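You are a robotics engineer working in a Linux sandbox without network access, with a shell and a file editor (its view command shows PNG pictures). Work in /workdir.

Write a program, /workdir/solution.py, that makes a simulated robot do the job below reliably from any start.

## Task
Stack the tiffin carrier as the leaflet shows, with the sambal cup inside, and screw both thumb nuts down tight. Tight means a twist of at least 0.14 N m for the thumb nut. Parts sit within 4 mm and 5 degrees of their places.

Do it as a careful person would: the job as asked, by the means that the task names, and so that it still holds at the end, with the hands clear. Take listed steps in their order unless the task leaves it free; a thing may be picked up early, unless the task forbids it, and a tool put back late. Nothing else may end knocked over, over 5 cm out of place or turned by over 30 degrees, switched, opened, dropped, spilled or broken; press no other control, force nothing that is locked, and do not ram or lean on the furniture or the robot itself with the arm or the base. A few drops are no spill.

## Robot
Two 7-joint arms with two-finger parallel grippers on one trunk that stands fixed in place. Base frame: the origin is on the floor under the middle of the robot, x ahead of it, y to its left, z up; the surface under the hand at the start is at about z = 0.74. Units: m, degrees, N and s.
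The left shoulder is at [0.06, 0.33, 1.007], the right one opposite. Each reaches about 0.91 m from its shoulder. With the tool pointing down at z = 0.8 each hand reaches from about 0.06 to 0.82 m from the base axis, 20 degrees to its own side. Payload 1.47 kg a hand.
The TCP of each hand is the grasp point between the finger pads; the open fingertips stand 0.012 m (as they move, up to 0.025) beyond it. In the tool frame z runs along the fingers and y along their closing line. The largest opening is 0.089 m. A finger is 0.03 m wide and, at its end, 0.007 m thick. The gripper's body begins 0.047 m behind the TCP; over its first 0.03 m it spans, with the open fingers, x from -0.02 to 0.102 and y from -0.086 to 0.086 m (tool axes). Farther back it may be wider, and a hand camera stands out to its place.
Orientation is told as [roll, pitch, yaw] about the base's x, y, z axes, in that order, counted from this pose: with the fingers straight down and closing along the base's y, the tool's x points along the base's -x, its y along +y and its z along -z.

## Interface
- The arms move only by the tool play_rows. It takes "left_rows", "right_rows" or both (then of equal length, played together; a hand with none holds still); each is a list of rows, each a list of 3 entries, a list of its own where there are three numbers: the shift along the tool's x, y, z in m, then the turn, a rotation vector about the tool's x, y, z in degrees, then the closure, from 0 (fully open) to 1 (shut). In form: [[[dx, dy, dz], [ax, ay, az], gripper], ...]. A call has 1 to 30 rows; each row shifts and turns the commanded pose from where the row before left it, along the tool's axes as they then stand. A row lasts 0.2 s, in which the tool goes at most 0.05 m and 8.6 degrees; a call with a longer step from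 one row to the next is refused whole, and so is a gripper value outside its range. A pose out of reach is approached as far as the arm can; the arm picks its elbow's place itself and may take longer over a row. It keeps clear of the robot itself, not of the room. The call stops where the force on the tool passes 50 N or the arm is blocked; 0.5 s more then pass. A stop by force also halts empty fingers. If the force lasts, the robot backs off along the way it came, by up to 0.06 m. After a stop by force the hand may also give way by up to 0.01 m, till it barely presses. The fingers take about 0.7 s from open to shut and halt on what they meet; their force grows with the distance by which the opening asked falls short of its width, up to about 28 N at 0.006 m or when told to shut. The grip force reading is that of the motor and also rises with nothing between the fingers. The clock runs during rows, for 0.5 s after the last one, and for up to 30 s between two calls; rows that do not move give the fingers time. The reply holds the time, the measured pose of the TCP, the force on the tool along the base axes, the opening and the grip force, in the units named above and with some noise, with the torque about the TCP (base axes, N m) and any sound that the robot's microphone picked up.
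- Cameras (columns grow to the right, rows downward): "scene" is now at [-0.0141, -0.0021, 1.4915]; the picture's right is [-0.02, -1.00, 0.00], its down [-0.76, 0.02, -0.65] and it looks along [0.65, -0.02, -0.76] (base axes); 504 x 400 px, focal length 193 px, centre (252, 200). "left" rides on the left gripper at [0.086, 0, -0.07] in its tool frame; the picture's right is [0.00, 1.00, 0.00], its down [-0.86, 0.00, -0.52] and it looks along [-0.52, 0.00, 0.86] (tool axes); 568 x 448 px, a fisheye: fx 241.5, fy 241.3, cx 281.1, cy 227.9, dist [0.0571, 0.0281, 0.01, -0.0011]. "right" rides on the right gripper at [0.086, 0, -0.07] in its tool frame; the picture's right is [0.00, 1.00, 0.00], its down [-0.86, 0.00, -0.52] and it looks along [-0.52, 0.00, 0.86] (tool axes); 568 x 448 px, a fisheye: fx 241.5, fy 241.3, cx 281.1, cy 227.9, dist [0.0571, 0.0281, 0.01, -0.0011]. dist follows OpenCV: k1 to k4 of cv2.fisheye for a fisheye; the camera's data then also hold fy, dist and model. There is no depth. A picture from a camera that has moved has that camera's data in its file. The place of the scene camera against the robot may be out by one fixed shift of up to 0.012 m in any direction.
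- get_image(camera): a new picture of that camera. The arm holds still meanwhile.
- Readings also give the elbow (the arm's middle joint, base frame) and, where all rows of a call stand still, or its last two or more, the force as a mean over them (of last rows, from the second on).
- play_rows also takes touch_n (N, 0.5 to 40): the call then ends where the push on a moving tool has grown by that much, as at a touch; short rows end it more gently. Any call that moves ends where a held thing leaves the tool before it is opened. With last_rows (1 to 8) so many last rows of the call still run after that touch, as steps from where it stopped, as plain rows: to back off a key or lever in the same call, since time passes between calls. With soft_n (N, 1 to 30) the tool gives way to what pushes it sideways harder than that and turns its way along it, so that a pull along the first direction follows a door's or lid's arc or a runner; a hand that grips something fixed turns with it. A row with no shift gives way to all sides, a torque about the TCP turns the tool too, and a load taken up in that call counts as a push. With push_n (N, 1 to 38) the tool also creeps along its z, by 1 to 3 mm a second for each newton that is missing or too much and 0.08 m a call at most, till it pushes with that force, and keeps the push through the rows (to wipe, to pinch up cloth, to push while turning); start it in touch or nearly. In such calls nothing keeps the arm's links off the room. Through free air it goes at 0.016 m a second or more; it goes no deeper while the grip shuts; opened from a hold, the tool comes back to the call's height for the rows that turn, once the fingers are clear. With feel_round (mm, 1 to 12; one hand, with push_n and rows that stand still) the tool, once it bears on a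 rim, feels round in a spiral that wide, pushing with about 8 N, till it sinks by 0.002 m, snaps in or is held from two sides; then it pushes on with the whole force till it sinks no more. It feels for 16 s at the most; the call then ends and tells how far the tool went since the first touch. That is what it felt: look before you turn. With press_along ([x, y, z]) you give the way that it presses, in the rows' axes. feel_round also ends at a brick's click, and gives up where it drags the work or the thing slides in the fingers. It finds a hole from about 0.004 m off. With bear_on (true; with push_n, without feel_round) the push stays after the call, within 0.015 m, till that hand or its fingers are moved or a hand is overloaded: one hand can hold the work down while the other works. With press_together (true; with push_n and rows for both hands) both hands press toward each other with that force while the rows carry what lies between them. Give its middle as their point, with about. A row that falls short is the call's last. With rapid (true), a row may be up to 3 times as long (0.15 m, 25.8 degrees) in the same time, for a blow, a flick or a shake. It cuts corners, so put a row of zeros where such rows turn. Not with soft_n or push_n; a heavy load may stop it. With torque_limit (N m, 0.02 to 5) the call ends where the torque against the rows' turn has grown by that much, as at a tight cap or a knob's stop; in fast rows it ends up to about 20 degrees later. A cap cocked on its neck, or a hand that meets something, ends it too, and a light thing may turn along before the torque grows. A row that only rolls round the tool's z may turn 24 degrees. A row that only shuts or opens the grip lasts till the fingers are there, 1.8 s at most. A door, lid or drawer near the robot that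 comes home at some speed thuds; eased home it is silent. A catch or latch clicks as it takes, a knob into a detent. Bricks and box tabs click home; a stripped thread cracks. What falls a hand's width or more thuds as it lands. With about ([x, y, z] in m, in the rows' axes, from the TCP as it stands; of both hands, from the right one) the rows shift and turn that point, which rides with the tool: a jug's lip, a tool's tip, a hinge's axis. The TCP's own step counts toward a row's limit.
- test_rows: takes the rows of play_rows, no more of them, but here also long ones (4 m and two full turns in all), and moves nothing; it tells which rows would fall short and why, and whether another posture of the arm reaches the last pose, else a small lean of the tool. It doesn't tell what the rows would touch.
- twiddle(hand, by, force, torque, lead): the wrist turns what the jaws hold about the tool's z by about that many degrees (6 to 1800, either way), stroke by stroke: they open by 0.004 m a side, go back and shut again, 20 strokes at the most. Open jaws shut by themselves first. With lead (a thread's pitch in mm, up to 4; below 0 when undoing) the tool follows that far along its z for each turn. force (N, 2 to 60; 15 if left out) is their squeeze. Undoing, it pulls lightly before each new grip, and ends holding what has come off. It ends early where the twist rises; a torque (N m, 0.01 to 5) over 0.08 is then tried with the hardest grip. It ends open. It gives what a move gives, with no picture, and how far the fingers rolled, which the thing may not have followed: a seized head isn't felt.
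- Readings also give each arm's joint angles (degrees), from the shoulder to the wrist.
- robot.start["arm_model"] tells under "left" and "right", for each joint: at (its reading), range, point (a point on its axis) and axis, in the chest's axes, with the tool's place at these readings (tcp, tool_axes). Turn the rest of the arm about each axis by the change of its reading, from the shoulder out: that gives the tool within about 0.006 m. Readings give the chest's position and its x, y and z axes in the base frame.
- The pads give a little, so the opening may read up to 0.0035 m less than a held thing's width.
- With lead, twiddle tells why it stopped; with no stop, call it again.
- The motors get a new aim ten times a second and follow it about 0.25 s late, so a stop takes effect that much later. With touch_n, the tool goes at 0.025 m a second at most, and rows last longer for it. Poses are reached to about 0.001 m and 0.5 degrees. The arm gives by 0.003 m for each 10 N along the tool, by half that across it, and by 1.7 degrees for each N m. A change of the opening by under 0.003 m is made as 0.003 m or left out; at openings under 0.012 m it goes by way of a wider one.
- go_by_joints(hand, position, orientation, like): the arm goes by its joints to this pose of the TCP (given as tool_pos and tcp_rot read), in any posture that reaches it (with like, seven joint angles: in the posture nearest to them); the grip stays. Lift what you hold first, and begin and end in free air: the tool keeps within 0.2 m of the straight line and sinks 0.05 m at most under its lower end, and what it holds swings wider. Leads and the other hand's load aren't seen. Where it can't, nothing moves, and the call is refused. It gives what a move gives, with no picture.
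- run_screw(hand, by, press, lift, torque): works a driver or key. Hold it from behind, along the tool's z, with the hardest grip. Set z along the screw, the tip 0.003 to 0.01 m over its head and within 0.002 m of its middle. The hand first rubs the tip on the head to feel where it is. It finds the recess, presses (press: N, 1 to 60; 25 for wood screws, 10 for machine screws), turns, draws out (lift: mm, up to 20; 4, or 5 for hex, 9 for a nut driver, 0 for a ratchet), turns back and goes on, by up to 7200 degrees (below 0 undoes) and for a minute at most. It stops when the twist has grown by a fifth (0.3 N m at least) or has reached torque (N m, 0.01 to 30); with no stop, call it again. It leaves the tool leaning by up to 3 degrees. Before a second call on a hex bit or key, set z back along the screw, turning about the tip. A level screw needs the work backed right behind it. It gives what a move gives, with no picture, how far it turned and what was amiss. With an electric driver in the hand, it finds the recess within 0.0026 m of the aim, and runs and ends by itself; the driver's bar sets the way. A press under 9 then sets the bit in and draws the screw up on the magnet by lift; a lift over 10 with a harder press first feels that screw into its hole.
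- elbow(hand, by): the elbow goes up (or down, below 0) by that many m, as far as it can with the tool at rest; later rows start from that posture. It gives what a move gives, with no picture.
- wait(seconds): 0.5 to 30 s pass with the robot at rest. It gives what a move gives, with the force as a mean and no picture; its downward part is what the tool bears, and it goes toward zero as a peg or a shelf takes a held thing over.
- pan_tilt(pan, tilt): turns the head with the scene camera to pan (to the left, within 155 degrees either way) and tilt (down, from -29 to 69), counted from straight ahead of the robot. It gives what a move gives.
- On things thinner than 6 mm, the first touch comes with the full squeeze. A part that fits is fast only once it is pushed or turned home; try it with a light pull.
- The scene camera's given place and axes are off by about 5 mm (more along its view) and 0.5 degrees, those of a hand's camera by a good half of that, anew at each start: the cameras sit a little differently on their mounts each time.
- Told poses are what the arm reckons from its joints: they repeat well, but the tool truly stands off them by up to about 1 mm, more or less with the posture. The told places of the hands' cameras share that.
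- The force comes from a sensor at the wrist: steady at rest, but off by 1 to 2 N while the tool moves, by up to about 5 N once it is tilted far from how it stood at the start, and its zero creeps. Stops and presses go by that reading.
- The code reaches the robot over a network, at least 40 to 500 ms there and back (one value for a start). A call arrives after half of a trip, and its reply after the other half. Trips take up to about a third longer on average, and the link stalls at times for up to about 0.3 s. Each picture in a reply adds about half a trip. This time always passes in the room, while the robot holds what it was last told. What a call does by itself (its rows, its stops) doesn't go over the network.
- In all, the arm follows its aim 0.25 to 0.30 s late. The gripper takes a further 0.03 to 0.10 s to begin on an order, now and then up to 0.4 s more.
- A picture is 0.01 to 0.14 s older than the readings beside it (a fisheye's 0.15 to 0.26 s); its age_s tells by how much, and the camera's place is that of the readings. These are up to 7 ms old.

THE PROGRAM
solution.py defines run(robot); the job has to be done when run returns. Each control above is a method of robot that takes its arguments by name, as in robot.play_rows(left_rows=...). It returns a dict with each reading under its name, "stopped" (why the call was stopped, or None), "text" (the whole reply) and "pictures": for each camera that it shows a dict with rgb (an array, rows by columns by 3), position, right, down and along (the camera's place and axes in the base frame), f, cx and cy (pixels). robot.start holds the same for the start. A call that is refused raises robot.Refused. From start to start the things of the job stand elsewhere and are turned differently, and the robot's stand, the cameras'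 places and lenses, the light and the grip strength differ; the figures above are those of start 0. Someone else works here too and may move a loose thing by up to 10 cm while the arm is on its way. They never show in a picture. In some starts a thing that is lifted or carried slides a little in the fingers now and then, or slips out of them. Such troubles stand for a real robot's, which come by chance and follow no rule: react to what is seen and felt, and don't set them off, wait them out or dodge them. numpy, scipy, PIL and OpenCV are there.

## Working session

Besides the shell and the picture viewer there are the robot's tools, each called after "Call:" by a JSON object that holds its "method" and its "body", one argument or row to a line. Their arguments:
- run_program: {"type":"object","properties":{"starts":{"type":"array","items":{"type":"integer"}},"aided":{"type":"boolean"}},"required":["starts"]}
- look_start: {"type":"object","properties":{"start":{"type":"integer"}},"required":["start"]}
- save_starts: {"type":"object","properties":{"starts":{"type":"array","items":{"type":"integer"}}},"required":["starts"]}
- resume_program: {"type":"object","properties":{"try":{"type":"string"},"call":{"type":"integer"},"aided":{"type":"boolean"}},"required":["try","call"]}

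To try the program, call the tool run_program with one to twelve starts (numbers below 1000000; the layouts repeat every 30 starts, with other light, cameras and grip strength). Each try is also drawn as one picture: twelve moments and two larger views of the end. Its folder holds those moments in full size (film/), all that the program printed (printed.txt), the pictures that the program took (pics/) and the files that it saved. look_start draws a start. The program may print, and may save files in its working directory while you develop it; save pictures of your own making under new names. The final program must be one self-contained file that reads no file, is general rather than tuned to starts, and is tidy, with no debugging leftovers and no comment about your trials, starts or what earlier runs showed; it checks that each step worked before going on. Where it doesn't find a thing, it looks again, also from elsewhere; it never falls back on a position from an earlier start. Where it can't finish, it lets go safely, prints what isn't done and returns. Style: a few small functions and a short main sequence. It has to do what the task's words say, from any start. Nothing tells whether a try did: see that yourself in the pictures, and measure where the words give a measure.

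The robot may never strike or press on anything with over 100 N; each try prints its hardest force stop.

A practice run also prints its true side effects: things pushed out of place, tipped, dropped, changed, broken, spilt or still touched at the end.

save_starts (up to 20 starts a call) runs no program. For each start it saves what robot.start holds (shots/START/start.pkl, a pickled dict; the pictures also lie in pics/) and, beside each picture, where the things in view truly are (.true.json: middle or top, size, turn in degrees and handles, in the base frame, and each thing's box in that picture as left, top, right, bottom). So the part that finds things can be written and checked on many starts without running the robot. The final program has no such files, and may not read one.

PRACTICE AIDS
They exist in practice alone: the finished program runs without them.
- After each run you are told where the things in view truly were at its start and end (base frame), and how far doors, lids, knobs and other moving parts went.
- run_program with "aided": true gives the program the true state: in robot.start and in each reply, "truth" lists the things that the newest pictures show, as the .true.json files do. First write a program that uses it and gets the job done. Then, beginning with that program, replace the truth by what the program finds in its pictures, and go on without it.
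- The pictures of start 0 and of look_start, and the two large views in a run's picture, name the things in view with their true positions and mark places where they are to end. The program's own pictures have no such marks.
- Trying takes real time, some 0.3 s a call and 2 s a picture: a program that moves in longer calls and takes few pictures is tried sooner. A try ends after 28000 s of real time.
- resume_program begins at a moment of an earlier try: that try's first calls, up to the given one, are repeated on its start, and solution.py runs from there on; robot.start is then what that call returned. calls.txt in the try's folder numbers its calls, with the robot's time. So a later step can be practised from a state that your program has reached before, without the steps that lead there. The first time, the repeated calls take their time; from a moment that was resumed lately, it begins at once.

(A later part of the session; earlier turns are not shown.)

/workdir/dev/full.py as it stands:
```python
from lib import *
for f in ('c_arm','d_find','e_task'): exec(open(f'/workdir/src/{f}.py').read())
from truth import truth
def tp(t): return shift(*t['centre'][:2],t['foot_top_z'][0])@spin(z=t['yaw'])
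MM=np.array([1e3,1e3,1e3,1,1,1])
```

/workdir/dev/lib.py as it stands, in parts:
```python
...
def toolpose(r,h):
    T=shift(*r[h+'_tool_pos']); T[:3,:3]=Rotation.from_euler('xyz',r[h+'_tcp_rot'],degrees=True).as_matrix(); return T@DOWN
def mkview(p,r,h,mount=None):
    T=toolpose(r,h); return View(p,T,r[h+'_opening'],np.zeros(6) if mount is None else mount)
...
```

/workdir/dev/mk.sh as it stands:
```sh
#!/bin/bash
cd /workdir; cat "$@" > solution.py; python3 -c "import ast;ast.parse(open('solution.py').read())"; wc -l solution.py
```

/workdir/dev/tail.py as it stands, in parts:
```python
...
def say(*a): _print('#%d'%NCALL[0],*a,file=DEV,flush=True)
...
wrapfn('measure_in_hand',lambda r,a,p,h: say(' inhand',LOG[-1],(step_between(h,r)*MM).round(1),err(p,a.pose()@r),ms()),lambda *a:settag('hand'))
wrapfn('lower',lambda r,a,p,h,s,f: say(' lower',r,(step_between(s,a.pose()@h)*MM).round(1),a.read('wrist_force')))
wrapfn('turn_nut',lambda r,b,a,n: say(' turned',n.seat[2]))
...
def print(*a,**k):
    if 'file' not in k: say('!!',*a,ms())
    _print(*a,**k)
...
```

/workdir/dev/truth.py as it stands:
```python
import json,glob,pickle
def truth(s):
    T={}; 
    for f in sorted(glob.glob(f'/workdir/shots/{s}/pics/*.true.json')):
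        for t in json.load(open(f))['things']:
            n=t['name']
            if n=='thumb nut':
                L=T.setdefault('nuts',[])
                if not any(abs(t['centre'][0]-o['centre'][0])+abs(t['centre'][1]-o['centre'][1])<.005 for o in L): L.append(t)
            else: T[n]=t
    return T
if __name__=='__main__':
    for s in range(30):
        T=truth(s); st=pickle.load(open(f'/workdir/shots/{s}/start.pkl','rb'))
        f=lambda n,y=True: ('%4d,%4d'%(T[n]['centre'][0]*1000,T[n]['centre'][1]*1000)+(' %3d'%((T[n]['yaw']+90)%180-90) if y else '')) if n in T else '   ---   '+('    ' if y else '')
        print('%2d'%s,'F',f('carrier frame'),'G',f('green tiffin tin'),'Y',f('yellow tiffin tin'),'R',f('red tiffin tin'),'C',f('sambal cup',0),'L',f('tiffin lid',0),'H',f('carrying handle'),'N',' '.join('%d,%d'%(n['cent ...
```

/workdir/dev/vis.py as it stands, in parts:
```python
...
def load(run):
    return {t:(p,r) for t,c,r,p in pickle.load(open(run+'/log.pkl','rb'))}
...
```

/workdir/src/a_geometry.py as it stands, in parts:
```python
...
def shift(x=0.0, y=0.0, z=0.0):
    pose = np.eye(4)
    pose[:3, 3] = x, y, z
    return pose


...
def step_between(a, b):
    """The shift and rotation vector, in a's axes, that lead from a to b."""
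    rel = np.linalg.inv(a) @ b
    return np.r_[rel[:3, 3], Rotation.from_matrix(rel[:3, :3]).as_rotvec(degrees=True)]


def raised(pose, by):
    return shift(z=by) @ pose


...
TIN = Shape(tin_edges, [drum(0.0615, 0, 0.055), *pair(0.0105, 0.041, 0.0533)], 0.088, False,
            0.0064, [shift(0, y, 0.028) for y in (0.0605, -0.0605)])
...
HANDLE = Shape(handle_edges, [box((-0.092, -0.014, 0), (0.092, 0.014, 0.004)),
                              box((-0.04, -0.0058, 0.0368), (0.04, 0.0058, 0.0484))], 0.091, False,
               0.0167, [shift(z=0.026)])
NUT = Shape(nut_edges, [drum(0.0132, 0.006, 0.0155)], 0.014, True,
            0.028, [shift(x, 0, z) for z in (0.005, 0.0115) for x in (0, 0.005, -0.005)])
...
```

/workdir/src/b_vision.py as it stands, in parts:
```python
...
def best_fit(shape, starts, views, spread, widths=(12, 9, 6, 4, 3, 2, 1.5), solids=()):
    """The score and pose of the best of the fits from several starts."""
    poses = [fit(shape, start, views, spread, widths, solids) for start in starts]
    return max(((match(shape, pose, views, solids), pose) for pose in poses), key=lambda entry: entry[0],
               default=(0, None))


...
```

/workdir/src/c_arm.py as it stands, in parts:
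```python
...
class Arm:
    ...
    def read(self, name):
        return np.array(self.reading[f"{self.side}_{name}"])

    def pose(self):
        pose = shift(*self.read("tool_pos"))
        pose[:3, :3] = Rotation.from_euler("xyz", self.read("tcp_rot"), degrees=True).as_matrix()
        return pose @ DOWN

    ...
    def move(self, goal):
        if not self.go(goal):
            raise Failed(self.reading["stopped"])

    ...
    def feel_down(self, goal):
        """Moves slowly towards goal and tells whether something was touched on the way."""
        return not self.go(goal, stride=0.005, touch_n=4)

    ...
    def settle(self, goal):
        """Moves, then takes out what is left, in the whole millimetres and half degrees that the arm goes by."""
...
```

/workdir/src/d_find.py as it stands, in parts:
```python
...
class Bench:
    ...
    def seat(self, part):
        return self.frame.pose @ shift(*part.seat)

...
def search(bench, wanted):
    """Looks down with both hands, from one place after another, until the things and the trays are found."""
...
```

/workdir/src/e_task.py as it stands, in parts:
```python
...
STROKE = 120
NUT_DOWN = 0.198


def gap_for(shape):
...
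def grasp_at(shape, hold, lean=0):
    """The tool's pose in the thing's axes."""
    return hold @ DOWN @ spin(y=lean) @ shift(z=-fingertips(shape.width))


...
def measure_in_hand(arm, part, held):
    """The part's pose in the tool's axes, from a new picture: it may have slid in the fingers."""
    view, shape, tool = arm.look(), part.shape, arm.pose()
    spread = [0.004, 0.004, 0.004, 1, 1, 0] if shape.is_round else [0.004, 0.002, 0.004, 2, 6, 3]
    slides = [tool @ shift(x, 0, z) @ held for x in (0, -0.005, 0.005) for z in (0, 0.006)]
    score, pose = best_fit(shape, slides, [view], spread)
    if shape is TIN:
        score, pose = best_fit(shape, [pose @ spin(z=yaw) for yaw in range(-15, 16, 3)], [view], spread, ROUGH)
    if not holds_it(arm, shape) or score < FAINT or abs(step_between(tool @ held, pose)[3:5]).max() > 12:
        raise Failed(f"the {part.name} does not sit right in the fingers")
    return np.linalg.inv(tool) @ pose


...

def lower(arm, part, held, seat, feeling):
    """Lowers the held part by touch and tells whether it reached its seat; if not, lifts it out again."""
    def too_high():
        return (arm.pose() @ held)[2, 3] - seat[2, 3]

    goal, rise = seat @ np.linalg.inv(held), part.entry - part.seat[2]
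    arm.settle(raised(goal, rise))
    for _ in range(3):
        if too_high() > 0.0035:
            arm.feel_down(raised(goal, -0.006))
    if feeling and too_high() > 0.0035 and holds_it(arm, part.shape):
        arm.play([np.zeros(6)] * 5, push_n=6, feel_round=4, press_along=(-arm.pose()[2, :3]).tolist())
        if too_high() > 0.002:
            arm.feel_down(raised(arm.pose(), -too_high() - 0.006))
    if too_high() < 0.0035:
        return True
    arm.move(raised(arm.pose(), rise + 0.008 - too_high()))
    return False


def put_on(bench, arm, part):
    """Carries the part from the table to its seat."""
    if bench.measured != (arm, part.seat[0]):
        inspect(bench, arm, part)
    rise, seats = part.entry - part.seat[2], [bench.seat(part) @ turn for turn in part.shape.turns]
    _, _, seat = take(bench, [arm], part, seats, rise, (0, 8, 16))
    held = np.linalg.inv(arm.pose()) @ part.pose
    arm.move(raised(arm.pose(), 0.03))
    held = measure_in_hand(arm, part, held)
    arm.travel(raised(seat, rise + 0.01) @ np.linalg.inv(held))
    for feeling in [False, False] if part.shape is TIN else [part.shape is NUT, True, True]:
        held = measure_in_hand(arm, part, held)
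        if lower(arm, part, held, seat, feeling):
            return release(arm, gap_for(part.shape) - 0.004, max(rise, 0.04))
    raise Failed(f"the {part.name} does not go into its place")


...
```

```bash
cd /workdir/dev && cat > t35.py <<'EOF'
import glob,re,os,numpy as np
for run in sorted(glob.glob('/workdir/runs/0[123]*_*')):
    if not os.path.exists(run+'/dev.txt'): continue
    L=open(run+'/dev.txt').read().split('\n'); name=None
    for i,l in enumerate(L):
        if ' took ' in l: name=l.split(' took ')[1].split(' (')[0]; k=0; pushed=False
        if ' lower False' in l: pushed=True
        if ' inhand ' in l:
            k+=1; m=re.search(r'\[([-\d. ]+)\]',l); s=np.array(m.group(1).split(),float)
            if len(s)==6 and not pushed and (abs(s[:3]).max()>4.6 or abs(s[3:]).max()>3.6): print(os.path.basename(run),name,k,l[l.index('['):][:90])
        if '!!' in l and ('fingers' in l and 'sit' in l or 'left the' in l or 'leaves' in l or 'held' in l): print(os.path.basename(run),name,k,l[:130])
EOF
python3 t35.py | cut -c1-170; cat > t36.py <<'EOF'
from full import *
I=pickle.load(open('handle.pkl','rb'))
G=np.linalg.inv(grasp_at(HANDLE,HANDLE.holds[0]))
V=[(n,[(mkview(p,r,c,m),toolpose(r,c)) for p,r,c,m,t in s[:2]]) for n,s in I]
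for ry in (6,1,0.5,0.25):
    spread=[0.004, 0.002, 0.004, 2, ry, 3]; R=[]
    for n,seq in V:
        held=G
        for v,tool in seq:
            s,p=best_fit(HANDLE,[tool@shift(x,0,z)@held for x in (0,-.005,.005) for z in (0,.006)],[v],spread)
            held=np.linalg.inv(tool)@p; R.append([*(step_between(G,held)*MM),s])
    R=np.array(R); print(ry,R.mean(0).round(2),R.std(0).round(2),abs(R).max(0).round(1))
EOF
python3 t36.py
```

```text
013_start2 yellow tin left lean0 0.0064 2 [-1.1  0.2 -6.1  0.3 -0.1 -1.9] err(-0.3 0.5 0.2 y-5.8) [0.54]
013_start21 second thumb nut left lean0 0.0299 1 #368 !! stack: stopped in row 4 (left hand): the held thing left the tool; the commanded pose is now the measured one []
014_start2 green tin right 2 [-0.3 -1.1 -5.9 -0.6  0.2  0.7] err(-0.2 -1.4 -0.3 y0.2) [0.66, 0.66]
014_start2 red tin left 2 [-0.6  1.2 -6.3  0.6 -0.   3.7] err(0.0 -0.4 -0.0 y-0.1) [0.55, 0.8]
015_start33 green tin right 2 [ 0.4 -1.4 -4.8 -0.3 -0.2 -2.4] err(-0.9 0.0 -0.2 y0.3) [0.78, 0.78]
015_start51 red tin left 2 [ 0.8 -1.  -4.9 -0.2 -0.2  2.6] err(0.1 -0.2 -0.5 y-0.6) [0.75, 0.74]
015_start51 handle right 2 [ 0.1 -3.1 -3.1 -3.9  0.6 -0.4] err(1.9 0.4 2.0 y-0.5) [0.52]
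016_start33 handle right 0 #272 !! Trouble: the handle does not sit right in the fingers [0.73]
016_start33 handle right 2 [ 0.8  0.1 -5.2  0.1 -4.3 -0. ] err(0.3 1.4 1.8 y-0.4) [0.56]
027_start202 red tin right 2 [-0.4 -0.2 -5.8 -0.2  0.1 -1.1] err(-0.5 -0.7 125.2 y-0.7) [0.85, 0.85]
027_start202 handle right 2 [ 0.7 -0.  -6.4 -0.6 -3.   0.2] err(0.5 -0.8 -3.8 y0.1) [0.57]
027_start210 handle right 1 #259 !! Trouble: stopped in row 5 (right hand): the held thing left the tool; the commanded pose is now the measured one []
027_start211 green tin right 2 [ 0.5 -0.  -5.4 -0.1  0.1  1.9] err(0.4 -0.2 0.2 y-0.0) [0.67, 0.66]
027_start211 lid right 1 #257 !! Trouble: stopped in row 5 (right hand): the held thing left the tool; the commanded pose is now the measured one []
027_start214 handle right 2 [ 0.6 -2.  -5.2 -1.9 -4.2  0.3] err(1.4 -0.2 -1.9 y-0.2) [0.62]
027_start224 yellow tin left 2 [ 0.7 -0.1 -6.2  0.1  0.3 -3.4] err(0.3 0.4 0.3 y0.5) [0.85, 0.85]
027_start224 handle right 2 [-0.6 -2.6 -6.  -2.8  1.9  0.7] err(-0.9 0.1 -4.9 y0.1) [0.54]
027_start43 red tin left 1 [ 0.6 -0.7 -5.  -0.9  0.9 -0.5] err(-0.3 -0.2 -3.7 y-0.1) [0.77, 0.77]
028_start227 green tin right 2 [-0.2 -0.3 -4.9 -0.2  0.1 -0.6] err(-0.2 -0.1 -1.4 y-0.4) [0.65, 0.65]
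028_start227 handle right 0 #268 !! Trouble: the handle does not sit right in the fingers [0.66]
028_start233 handle right 2 [ 0.5 -1.8 -4.9 -2.8 -3.3 -0.1] err(0.7 -1.7 -4.4 y-0.4) [0.54]
028_start238 yellow tin left 2 [-0.1  0.1 -5.5  0.1  0.   0.4] err(-0.3 -0.2 -0.6 y-0.0) [0.85, 0.86]
030_start242 green tin right 2 [ 1.   0.1 -4.1  0.1  0.2 -4.6] err(-0.7 -0.5 -0.4 y0.3) [0.71, 0.72]
030_start243 red tin left 2 [-0.2  0.1 -6.8 -0.  -0.2  1.5] err(1.2 0.6 0.9 y0.4) [0.77, 0.78]
030_start247 green tin right 2 [-0.9 -0.1 -4.5 -0.2 -0.6 -5.2] err(-1.2 -0.9 1.5 y-0.3) [0.81, 0.82]
030_start247 red tin left 2 [ 0.7  0.1 -5.3 -0.2 -0.  -2.6] err(-0.5 -0.5 -0.3 y0.3) [0.78, 0.78]
030_start248 red tin left 2 [ 0.9 -0.1 -4.1  0.1  0.2 -4.1] err(-0.1 1.6 -0.8 y-0.1) [0.74, 0.74]
030_start249 handle right 1 [-0.7  1.3 -5.   1.1 -1.5 -0.6] err(-1.8 -0.5 -4.9 y-0.8) [0.65]
6 [ 0.14 -0.   -1.93 -0.05 -0.08 -0.12  0.63] [0.58 0.95 2.03 1.26 1.48 0.35 0.07] [1.5 3.3 6.8 4.  4.  1.1 0.8]
1 [ 0.18  0.02 -1.69 -0.05 -0.11 -0.1   0.63] [0.56 0.91 1.31 1.19 0.3  0.35 0.07] [1.4 3.3 4.9 3.8 0.9 1.  0.8]
0.5 [ 0.17  0.02 -1.74 -0.05 -0.04 -0.1   0.63] [0.56 0.91 1.2  1.2  0.1  0.36 0.07] [1.4 3.4 4.8 3.8 0.3 1.1 0.8]
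0.25 [ 0.17  0.   -1.71 -0.09 -0.01 -0.11  0.63] [0.56 0.9  1.24 1.19 0.03 0.34 0.07] [1.4 3.4 4.9 3.8 0.1 1.1 0.8]
```

```bash
cd /workdir/dev && cat > t37.py <<'EOF'
import glob,re,os,numpy as np,collections
C=collections.defaultdict(list)
for run in sorted(glob.glob('/workdir/runs/02[789]_*')+glob.glob('/workdir/runs/030_*')):
    T={l.split()[0]:l for l in open(run+'/trace.txt') if l[0].isdigit()}
    for l in open(run+'/dev.txt'):
        if ' took ' in l: name=re.search(r'took (.*) (left|right)',l).group(1)
        if ' lower True' in l:
            n=l.split()[0][1:]; z=float(re.search(r'\[([-\d. ]+)\]',l).group(1).split()[2])
            C[name].append(z)
            if 'stopped' not in T[n]: print(os.path.basename(run),name,z,T[n][:60])
for k,z in C.items(): print(k,len(z),np.round([np.min(z),np.mean(z),np.max(z)],1))
EOF
python3 t37.py; cd ..; grep -h '!! Trouble' runs/01[3-6]*/dev.txt runs/02*/dev.txt runs/03*/dev.txt | grep -v 'sit in its place' | sed -E 's/^#[0-9]+ //; s/\[.*//' | sort | uniq -c | sort -rn
```

```text
027_start202 handle -5.2 317 play_rows r n=7 {'touch_n': 4} t=561.2 p=[0.5549, 0.0555
027_start209 handle -3.9 269 play_rows r n=7 {'touch_n': 4} t=496.0 p=[0.5316, 0.0182
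027_start209 first thumb nut -2.5 315 play_rows l n=5 {'push_n': 6, 'feel_round': 4, 'press_al
027_start224 handle -5.2 328 play_rows r n=7 {'touch_n': 4} t=652.0 p=[0.5933, -0.026
028_start228 handle 1.9 328 play_rows r n=5 {'push_n': 6, 'feel_round': 4, 'press_al
028_start236 first thumb nut -2.7 366 play_rows l n=5 {'push_n': 6, 'feel_round': 4, 'press_al
030_start247 first thumb nut -1.5 336 play_rows l n=5 {'push_n': 6, 'feel_round': 4, 'press_al
030_start247 second thumb nut -4.6 432 play_rows l n=5 {'touch_n': 4} t=810.2 p=[0.5656, -0.065
green tin 37 [-1.9 -0.1  3.1]
yellow tin 37 [-3.8 -0.4  0.5]
red tin 37 [-3.  -0.3  0.9]
sambal cup 36 [-4.1 -0.9  2.9]
lid 36 [-2. -1. -0.]
handle 36 [-5.2 -1.8  2.9]
first thumb nut 36 [-2.7 -1.   3.1]
second thumb nut 24 [-4.6 -1.1  0.6]
      9 !! Trouble: the second thumb nut is not where it was seen 
      5 !! Trouble: the sambal cup is not where it was seen 
      5 !! Trouble: stopped (left hand): the arm was blocked (forearm on something outside); the commanded pose is now the measured one 
      4 !! Trouble: the green tin is not where it was seen 
      4 !! Trouble: the fingers do not close on the sambal cup 
      3 !! Trouble: the fingers do not go round the green tin 
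      3 !! Trouble: the fingers do not close on the lid 
      3 !! Trouble: cannot find the second thumb nut 
      2 !! Trouble: the red tin is not where it was seen 
      2 !! Trouble: the handle does not sit right in the fingers 
      2 !! Trouble: the fingers do not close on the second thumb nut 
      2 !! Trouble: stopped in row 5 (right hand): the held thing left the tool; the commanded pose is now the measured one 
      2 !! Trouble: cannot find the sambal cup 
      1 !! Trouble: the yellow tin is not where it was seen 
      1 !! Trouble: the second thumb nut is not on the carrier 
      1 !! Trouble: the sambal cup is out of reach 
      1 !! Trouble: the parts are not ready to be stacked 
      1 !! Trouble: the handle is not where it was seen 
      1 !! Trouble: the frame is not where it was seen 
      1 !! Trouble: the first thumb nut is not screwed down 
      1 !! Trouble: the first thumb nut does not go into its place 
      1 !! Trouble: the fingers do not go round the red tin 
      1 !! Trouble: the fingers do not close on the first thumb nut 
      1 !! Trouble: the carrier is not where it was seen 
      1 !! Trouble: cannot find the red tin 
```

```bash
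cd /workdir && grep -l -E 'frame is not where|carrier is not where' runs/*/dev.txt; grep -l 'arm was blocked' runs/*/dev.txt; for f in $(grep -l -E 'frame is not where|carrier is not where' runs/0[123]*/dev.txt); do echo $f; grep -B3 -A3 -E 'frame is not where|carrier is not where' $f | grep -v hue | cut -c1-140; done; sed -n '/see first thumb/,$p' runs/030_start247/dev.txt | cut -c1-150; f(){ awk -v a=$2 -v b=$3 '$1>=a && $1<=b && $1~/^[0-9]+$/' runs/$1/trace.txt | sed -E "s/J=.*e=\[[^]]*\]//; s/'press_along[^}]*//" | cut -c1-190; echo; }; f 030_start247 331 337; f 030_start247 428 434
```

```text
runs/012_start21/dev.txt
runs/013_start2/dev.txt
runs/014_start17/dev.txt
runs/027_start209/dev.txt
runs/011_start6/dev.txt
runs/012_start21/dev.txt
runs/012_start6/dev.txt
runs/014_start28/dev.txt
runs/012_start21/dev.txt
#14  see frame 2take (759.2 -9.9 741.0 y130.1 t0.0) err(2.2 4.1 1.0 y-0.9) [0.69]
#17  see frame 3take (759.6 -10.2 740.7 y129.9 t0.0) err(2.6 3.8 0.7 y-1.1) [0.72]
#23  took frame left lean16 0.0081
#43 !! calibrate: the frame is not where it was seen [0.35]
runs/013_start2/dev.txt
#181  lower False [ -6.8  -7.1 127.4  -4.7   7.3  -0.5] [-0.5 -0.4 -1.4]
#183  inhand 31hand [-3.8 -0.3  1.4 -0.9  6.7 -3.7] err(-5.0 -5.6 25.7 y-1.6) [0.53]
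#189  lower True [11.9 -6.9  8.5 -5.  -6.2  1.8] [-1.7  0.4 -1.6]
#200 !! stack: the frame is not where it was seen [0.15]
#237 !! Not done: cannot find the frame [0.16, 0.1, -0.01, -0.06, 0.05, -0.04]
runs/014_start17/dev.txt
#8  found handle (603.5 -273.2 740.9 y88.6 t0.0) err(-0.5 -0.2 -3.1 y-0.4)
#8  found first thumb nut (581.1 366.3 741.8 y-0.0 t0.0) err(0.1 5.3 -2.2 y0.0)
#8  found second thumb nut (540.3 150.4 742.5 y-0.0 t0.0) err(0.3 2.4 -1.5 y0.0)
#12 !! Trouble: the frame is not where it was seen [0.39]
runs/027_start209/dev.txt
#303  inhand 54hand [-0.3  0.2 -1.  -0.1 -0.2 -0. ] err(0.3 -1.0 -0.8 y0.0) [0.59]
#308  inhand 55hand [-0.5  0.4 -0.6  0.1 -0.3 -0. ] err(-1.0 -0.6 -1.0 y0.0) [0.52]
#315  lower True [-11.1   1.8  -2.5  -0.6  -0.6  -0.8] [ 4.5 -2.3  5.5]
#325 !! Trouble: the carrier is not where it was seen [0.05, 0.07]
#358  found frame (523.5 13.8 741.2 y157.8 t0.0) err(1.5 -1.2 1.2 y-0.2)
#358  found tray (629.4 -300.3 740.1 y90.0 t0.0) err(-0.6 -0.3 0.1 y0.0)
#358  found tray (614.7 272.0 740.3 y89.5 t0.0) err(-0.3 -2.0 0.3 y0.5)
#312  see first thumb nut 55take (535.3 185.3 744.0 y-0.1 t0.0) err(0.3 0.3 0.0 y0.0) [0.67]
#316  see first thumb nut 56take (535.8 185.0 744.0 y-0.1 t0.0) err(0.8 0.0 0.0 y0.0) [0.69]
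#321  took first thumb nut left (0.0 -0.0 29.7 y180.0 t0.0) 0.0279
#324  inhand 57hand [-0.7 -0.1 -1.5  0.1  0.2  0. ] err(0.3 0.1 -0.6 y0.0) [0.51]
#329  inhand 58hand [-0.6 -0.  -0.3 -0.1 -1.2  0. ] err(-0.5 -0.0 -1.2 y0.0) [0.66]
#336  lower True [11.1  3.8 -1.5 -0.3  0.2 -1.1] [-3.5 -2.9  7.5]
#364  found frame (608.0 2.0 740.5 y57.5 t0.0) err(1.0 -1.0 0.5 y0.5)
#364  found tray (628.2 -300.8 740.4 y87.0 t0.0) err(0.2 0.2 0.4 y-0.0)
#364  found tray (630.4 269.5 740.4 y89.9 t0.0) err(0.4 -0.5 0.4 y-0.1)
#364  found first thumb nut (535.8 185.0 744.0 y-0.1 t0.0) err(-113.2 116.0 -200.0 y0.0)
#364  found second thumb nut (515.8 438.3 742.0 y-0.0 t0.0) err(0.8 -1.7 2.0 y0.0)
#371  inspect 68search left (607.2 3.4 740.0 y57.2 t0.0) err(0.2 0.4 0.0 y0.2) [0.45, 0.48]
#371 seated first thumb nut [-0.4  0.1 -1.  -0.5  0.6  0. ] [0.51] t 582.4
#394  turned 0.198
#401  inspect 70insp left (608.6 5.9 740.0 y56.2 t0.0) err(0.6 0.9 0.0 y-0.8) [0.45, 0.48]
#401 seated first thumb nut [-0.8  1.2 -1.4  1.3  0.6  0. ] [0.49] t 762.9
#408  inspect 72insp left (608.7 4.7 740.0 y56.9 t0.0) err(0.7 -0.3 0.0 y-0.1) [0.48, 0.42]
#411  see second thumb nut 73take (514.1 440.0 740.0 y-0.0 t0.0) err(-0.9 0.0 0.0 y0.0) [0.65]
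#415  see second thumb nut 74take (515.0 440.2 740.0 y-0.1 t0.0) err(-0.0 0.2 0.0 y0.0) [0.76]
#420  took second thumb nut left (0.0 5.0 29.7 y-90.0 t0.0) 0.0279
#423  inhand 75hand [-0.1 -1.9 -2.   0.6 -0.2 -0. ] err(0.3 -2.0 -2.0 y0.0) [0.7]
#428  inhand 76hand [ 0.2  1.3  3.4 -0.4 -0.1 -0. ] err(-0.1 0.8 -1.2 y0.0) [0.52]
#432  lower True [ 0.2 -0.3 -4.6  0.1  0.3 -0.1] [-0.4  2.   2.8]
#442  inspect 78insp left (608.4 4.8 740.0 y57.2 t0.0) err(0.4 -0.2 0.0 y0.2) [0.42, 0.47]
#442 seated second thumb nut [ 0.3  0.1 -1.3  0.5 -1.1 -0. ] [0.49] t 821.1
#450  inspect 80insp right (608.5 4.8 740.0 y57.2 t0.0) err(0.5 -0.2 0.0 y0.2) [0.44, 0.52]
#450 seated second thumb nut [ 0.1  0.2  0.1  0.8 -2.   0. ] [0.63] t 837.0
#469  turned 0.19813333333333333
#476  inspect 82insp right (608.0 3.3 740.0 y57.3 t0.0) err(0.0 -0.7 0.0 y0.3) [0.44, 0.5]
#476 seated second thumb nut [ 0.1  0.4 -0.1  2.3 -0.5 -0. ] [0.53] t 1020.2
#477 !! The carrier is stacked and both thumb nuts are tight. []
331 wait l n=0 {'seconds': 0.5} t=482.9 p=[0.6448, 0.0621, 0.9906] r=[0.1, -1.0, -148.3] F=[0.4, 0.1, 0.3] T=[0.0, 0.05, 0.01] o=0.0279 g=27.7  
332 play_rows l n=1 {} t=483.7 p=[0.6446, 0.0619, 0.9896] r=[-0.3, -0.7, -148.3] F=[0.6, 0.2, 0.1] T=[-0.02, 0.08, 0.01] o=0.0279 g=27.5  
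333 play_rows l n=5 {'touch_n': 4} t=485.1 p=[0.6444, 0.0619, 0.9819] r=[-0.4, -0.7, -148.4] F=[-0.2, 0.8, 0.6] T=[-0.11, 0.1, 0.01] o=0.0279 g=28.1  stopped in row 4 (left hand): the force 
334 play_rows l n=3 {'touch_n': 4} t=486.2 p=[0.6442, 0.0619, 0.9817] r=[-0.4, -0.8, -147.8] F=[-0.3, 0.7, 0.7] T=[-0.1, 0.09, 0.02] o=0.0279 g=28.1  stopped in row 3 (left hand): the force 
335 play_rows l n=3 {'touch_n': 4} t=487.3 p=[0.6439, 0.0619, 0.9815] r=[-0.1, -0.7, -147.9] F=[-0.5, 0.7, 0.7] T=[-0.09, 0.06, 0.01] o=0.0279 g=27.7  stopped in row 3 (left hand): the force
336 play_rows l n=5 {'push_n': 6, 'feel_round': 4, } t=501.7 p=[0.6518, 0.0717, 0.9733] r=[0.0, -1.1, -149.3] F=[-3.5, -2.9, 7.5] T=[-0.23, 0.19, -0.02] o=0.0279 g=28.1  
337 play_rows l n=1 {} t=504.0 p=[0.6503, 0.0693, 0.973] r=[-0.2, -1.3, -149.5] F=[0.5, 0.2, 0.2] T=[-0.03, 0.08, 0.0] o=0.0369 g=0.0  

428 get_image {'camera': 'left'}
429 play_rows l n=1 {} t=806.7 p=[0.5663, -0.0658, 0.9873] r=[-0.1, -0.5, 87.2] F=[0.5, 0.6, 0.1] T=[-0.07, 0.07, 0.0] o=0.0268 g=28.2  
430 wait l n=0 {'seconds': 0.5} t=807.8 p=[0.5662, -0.0658, 0.9874] r=[-0.1, -0.5, 87.2] F=[0.5, 0.6, 0.3] T=[-0.08, 0.07, 0.0] o=0.0268 g=27.6  
431 play_rows l n=1 {} t=808.6 p=[0.566, -0.0658, 0.9872] r=[-0.1, 0.0, 86.7] F=[0.1, 0.3, 0.1] T=[-0.04, 0.01, 0.0] o=0.0268 g=27.9  
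432 play_rows l n=5 {'touch_n': 4} t=810.2 p=[0.5656, -0.0658, 0.9675] r=[-0.5, -0.1, 86.7] F=[-0.4, 2.0, 2.8] T=[-0.01, 0.13, 0.01] o=0.0268 g=27.8  
433 play_rows l n=1 {} t=811.2 p=[0.5665, -0.0661, 0.9661] r=[-0.5, -0.1, 86.7] F=[0.2, 0.4, 0.3] T=[-0.05, 0.03, -0.01] o=0.0369 g=0.1  
434 play_rows l n=3 {} t=812.4 p=[0.5661, -0.0661, 1.0052] r=[-0.4, -0.1, 86.7] F=[0.4, 0.2, 0.0] T=[-0.01, 0.07, -0.01] o=0.0369 g=0.0  
```

```bash
cd /workdir && python3 - <<'EOF'
p='src/e_task.py'; s=open(p).read()
a=s.index('def lower('); b=s.index('def put_on(')
s=s[:a]+'''def lower(arm, part, held, seat):
    """Lowers the held part by touch and tells whether it came to rest in its seat; if not, lifts it out again."""
    goal, rise = seat @ np.linalg.inv(held), part.entry - part.seat[2]
    arm.settle(raised(goal, rise))
    for _ in range(3):
        touched = arm.feel_down(raised(goal, -0.01))
        too_high = (arm.pose() @ held - seat)[2, 3]
        if touched and too_high < 0.0035:
            return True
    arm.move(raised(arm.pose(), rise + 0.008 - too_high))
    return False


'''+s[b:]
s=s.replace('''    for feeling in [False, False] if part.shape is TIN else [part.shape is NUT, True, True]:
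        held = measure_in_hand(arm, part, held)
        if lower(arm, part, held, seat, feeling):
''','''    for aside in SPIRAL:
        held = measure_in_hand(arm, part, held)
        if lower(arm, part, held, aside @ seat):
''')
s=s.replace('''"""Carries the part from the table to its seat."""''','''"""Carries the part from the table to its seat; where it catches, tries the spots round about."""''')
s=s.replace("NUT_DOWN = 0.198\n","NUT_DOWN = 0.198\nSPIRAL = [shift(0.0009 * n ** 0.5 * np.cos(2.4 * n), 0.0009 * n ** 0.5 * np.sin(2.4 * n)) for n in range(16)]\n")
s=s.replace("[0.004, 0.002, 0.004, 2, 6, 3]","[0.004, 0.002, 0.004, 2, 6 if shape is TIN else 1.5, 3]")
open(p,'w').write(s)
p='dev/tail.py'; s=open(p).read()
s=s.replace("lambda r,a,p,h,s,f:","lambda r,a,p,h,s:")
open(p,'w').write(s)
EOF
cat > dev/inject.py <<'EOF'
_lower=lower; OFF={}
def lower(arm,part,held,seat):
    if part.name not in OFF:
        rng=np.random.default_rng(int(abs(seat[0,3])*1e7)%100000); a=rng.uniform(0,6.283)
        r={NUT:0.002,HANDLE:0.0015}.get(part.shape,0); OFF[part.name]=(shift(r*np.cos(a),r*np.sin(a)))
        if r: say(' inject',part.name,(OFF[part.name][:2,3]*1e3).round(1))
    return _lower(arm,part,held,OFF[part.name]@seat)
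EOF
dev/mk.sh src/*.py dev/harness.py dev/tail.py dev/inject.py; cd dev; python3 - <<'EOF'
from full import *
print(np.round([p[:2,3]*1e3 for p in SPIRAL],1).tolist())
EOF
grep -n "def lower" -A32 ../src/e_task.py
```

```text
1139 solution.py
[[0.0, 0.0], [-0.7, 0.6], [0.1, -1.3], [0.9, 1.2], [-1.8, -0.3], [1.7, -1.1], [-0.6, 2.1], [-1.1, -2.1], [2.4, 0.9], [-2.5, 1.0], [1.2, -2.6], [0.9, 2.8], [-2.7, -1.6], [3.2, -0.7], [-1.9, 2.8], [-0.4, -3.5]]
113:def lower(arm, part, held, seat):
114-    """Lowers the held part by touch and tells whether it came to rest in its seat; if not, lifts it out again."""
115-    goal, rise = seat @ np.linalg.inv(held), part.entry - part.seat[2]
116-    arm.settle(raised(goal, rise))
117-    for _ in range(3):
118-        touched = arm.feel_down(raised(goal, -0.01))
119-        too_high = (arm.pose() @ held - seat)[2, 3]
120-        if touched and too_high < 0.0035:
121-            return True
122-    arm.move(raised(arm.pose(), rise + 0.008 - too_high))
123-    return False
124-
125-
126-def put_on(bench, arm, part):
127-    """Carries the part from the table to its seat; where it catches, tries the spots round about."""
128-    if bench.measured != (arm, part.seat[0]):
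129-        inspect(bench, arm, part)
130-    rise, seats = part.entry - part.seat[2], [bench.seat(part) @ turn for turn in part.shape.turns]
131-    _, _, seat = take(bench, [arm], part, seats, rise, (0, 8, 16))
132-    held = np.linalg.inv(arm.pose()) @ part.pose
133-    arm.move(raised(arm.pose(), 0.03))
134-    held = measure_in_hand(arm, part, held)
135-    arm.travel(raised(seat, rise + 0.01) @ np.linalg.inv(held))
136-    for aside in SPIRAL:
137-        held = measure_in_hand(arm, part, held)
138-        if lower(arm, part, held, aside @ seat):
139-            return release(arm, gap_for(part.shape) - 0.004, max(rise, 0.04))
140-    raise Failed(f"the {part.name} does not go into its place")
141-
142-
143-def tried(bench, step, *arguments):
144-    """Runs a step and tells whether it worked; if not, the hands let go safely."""
145-    try:
```

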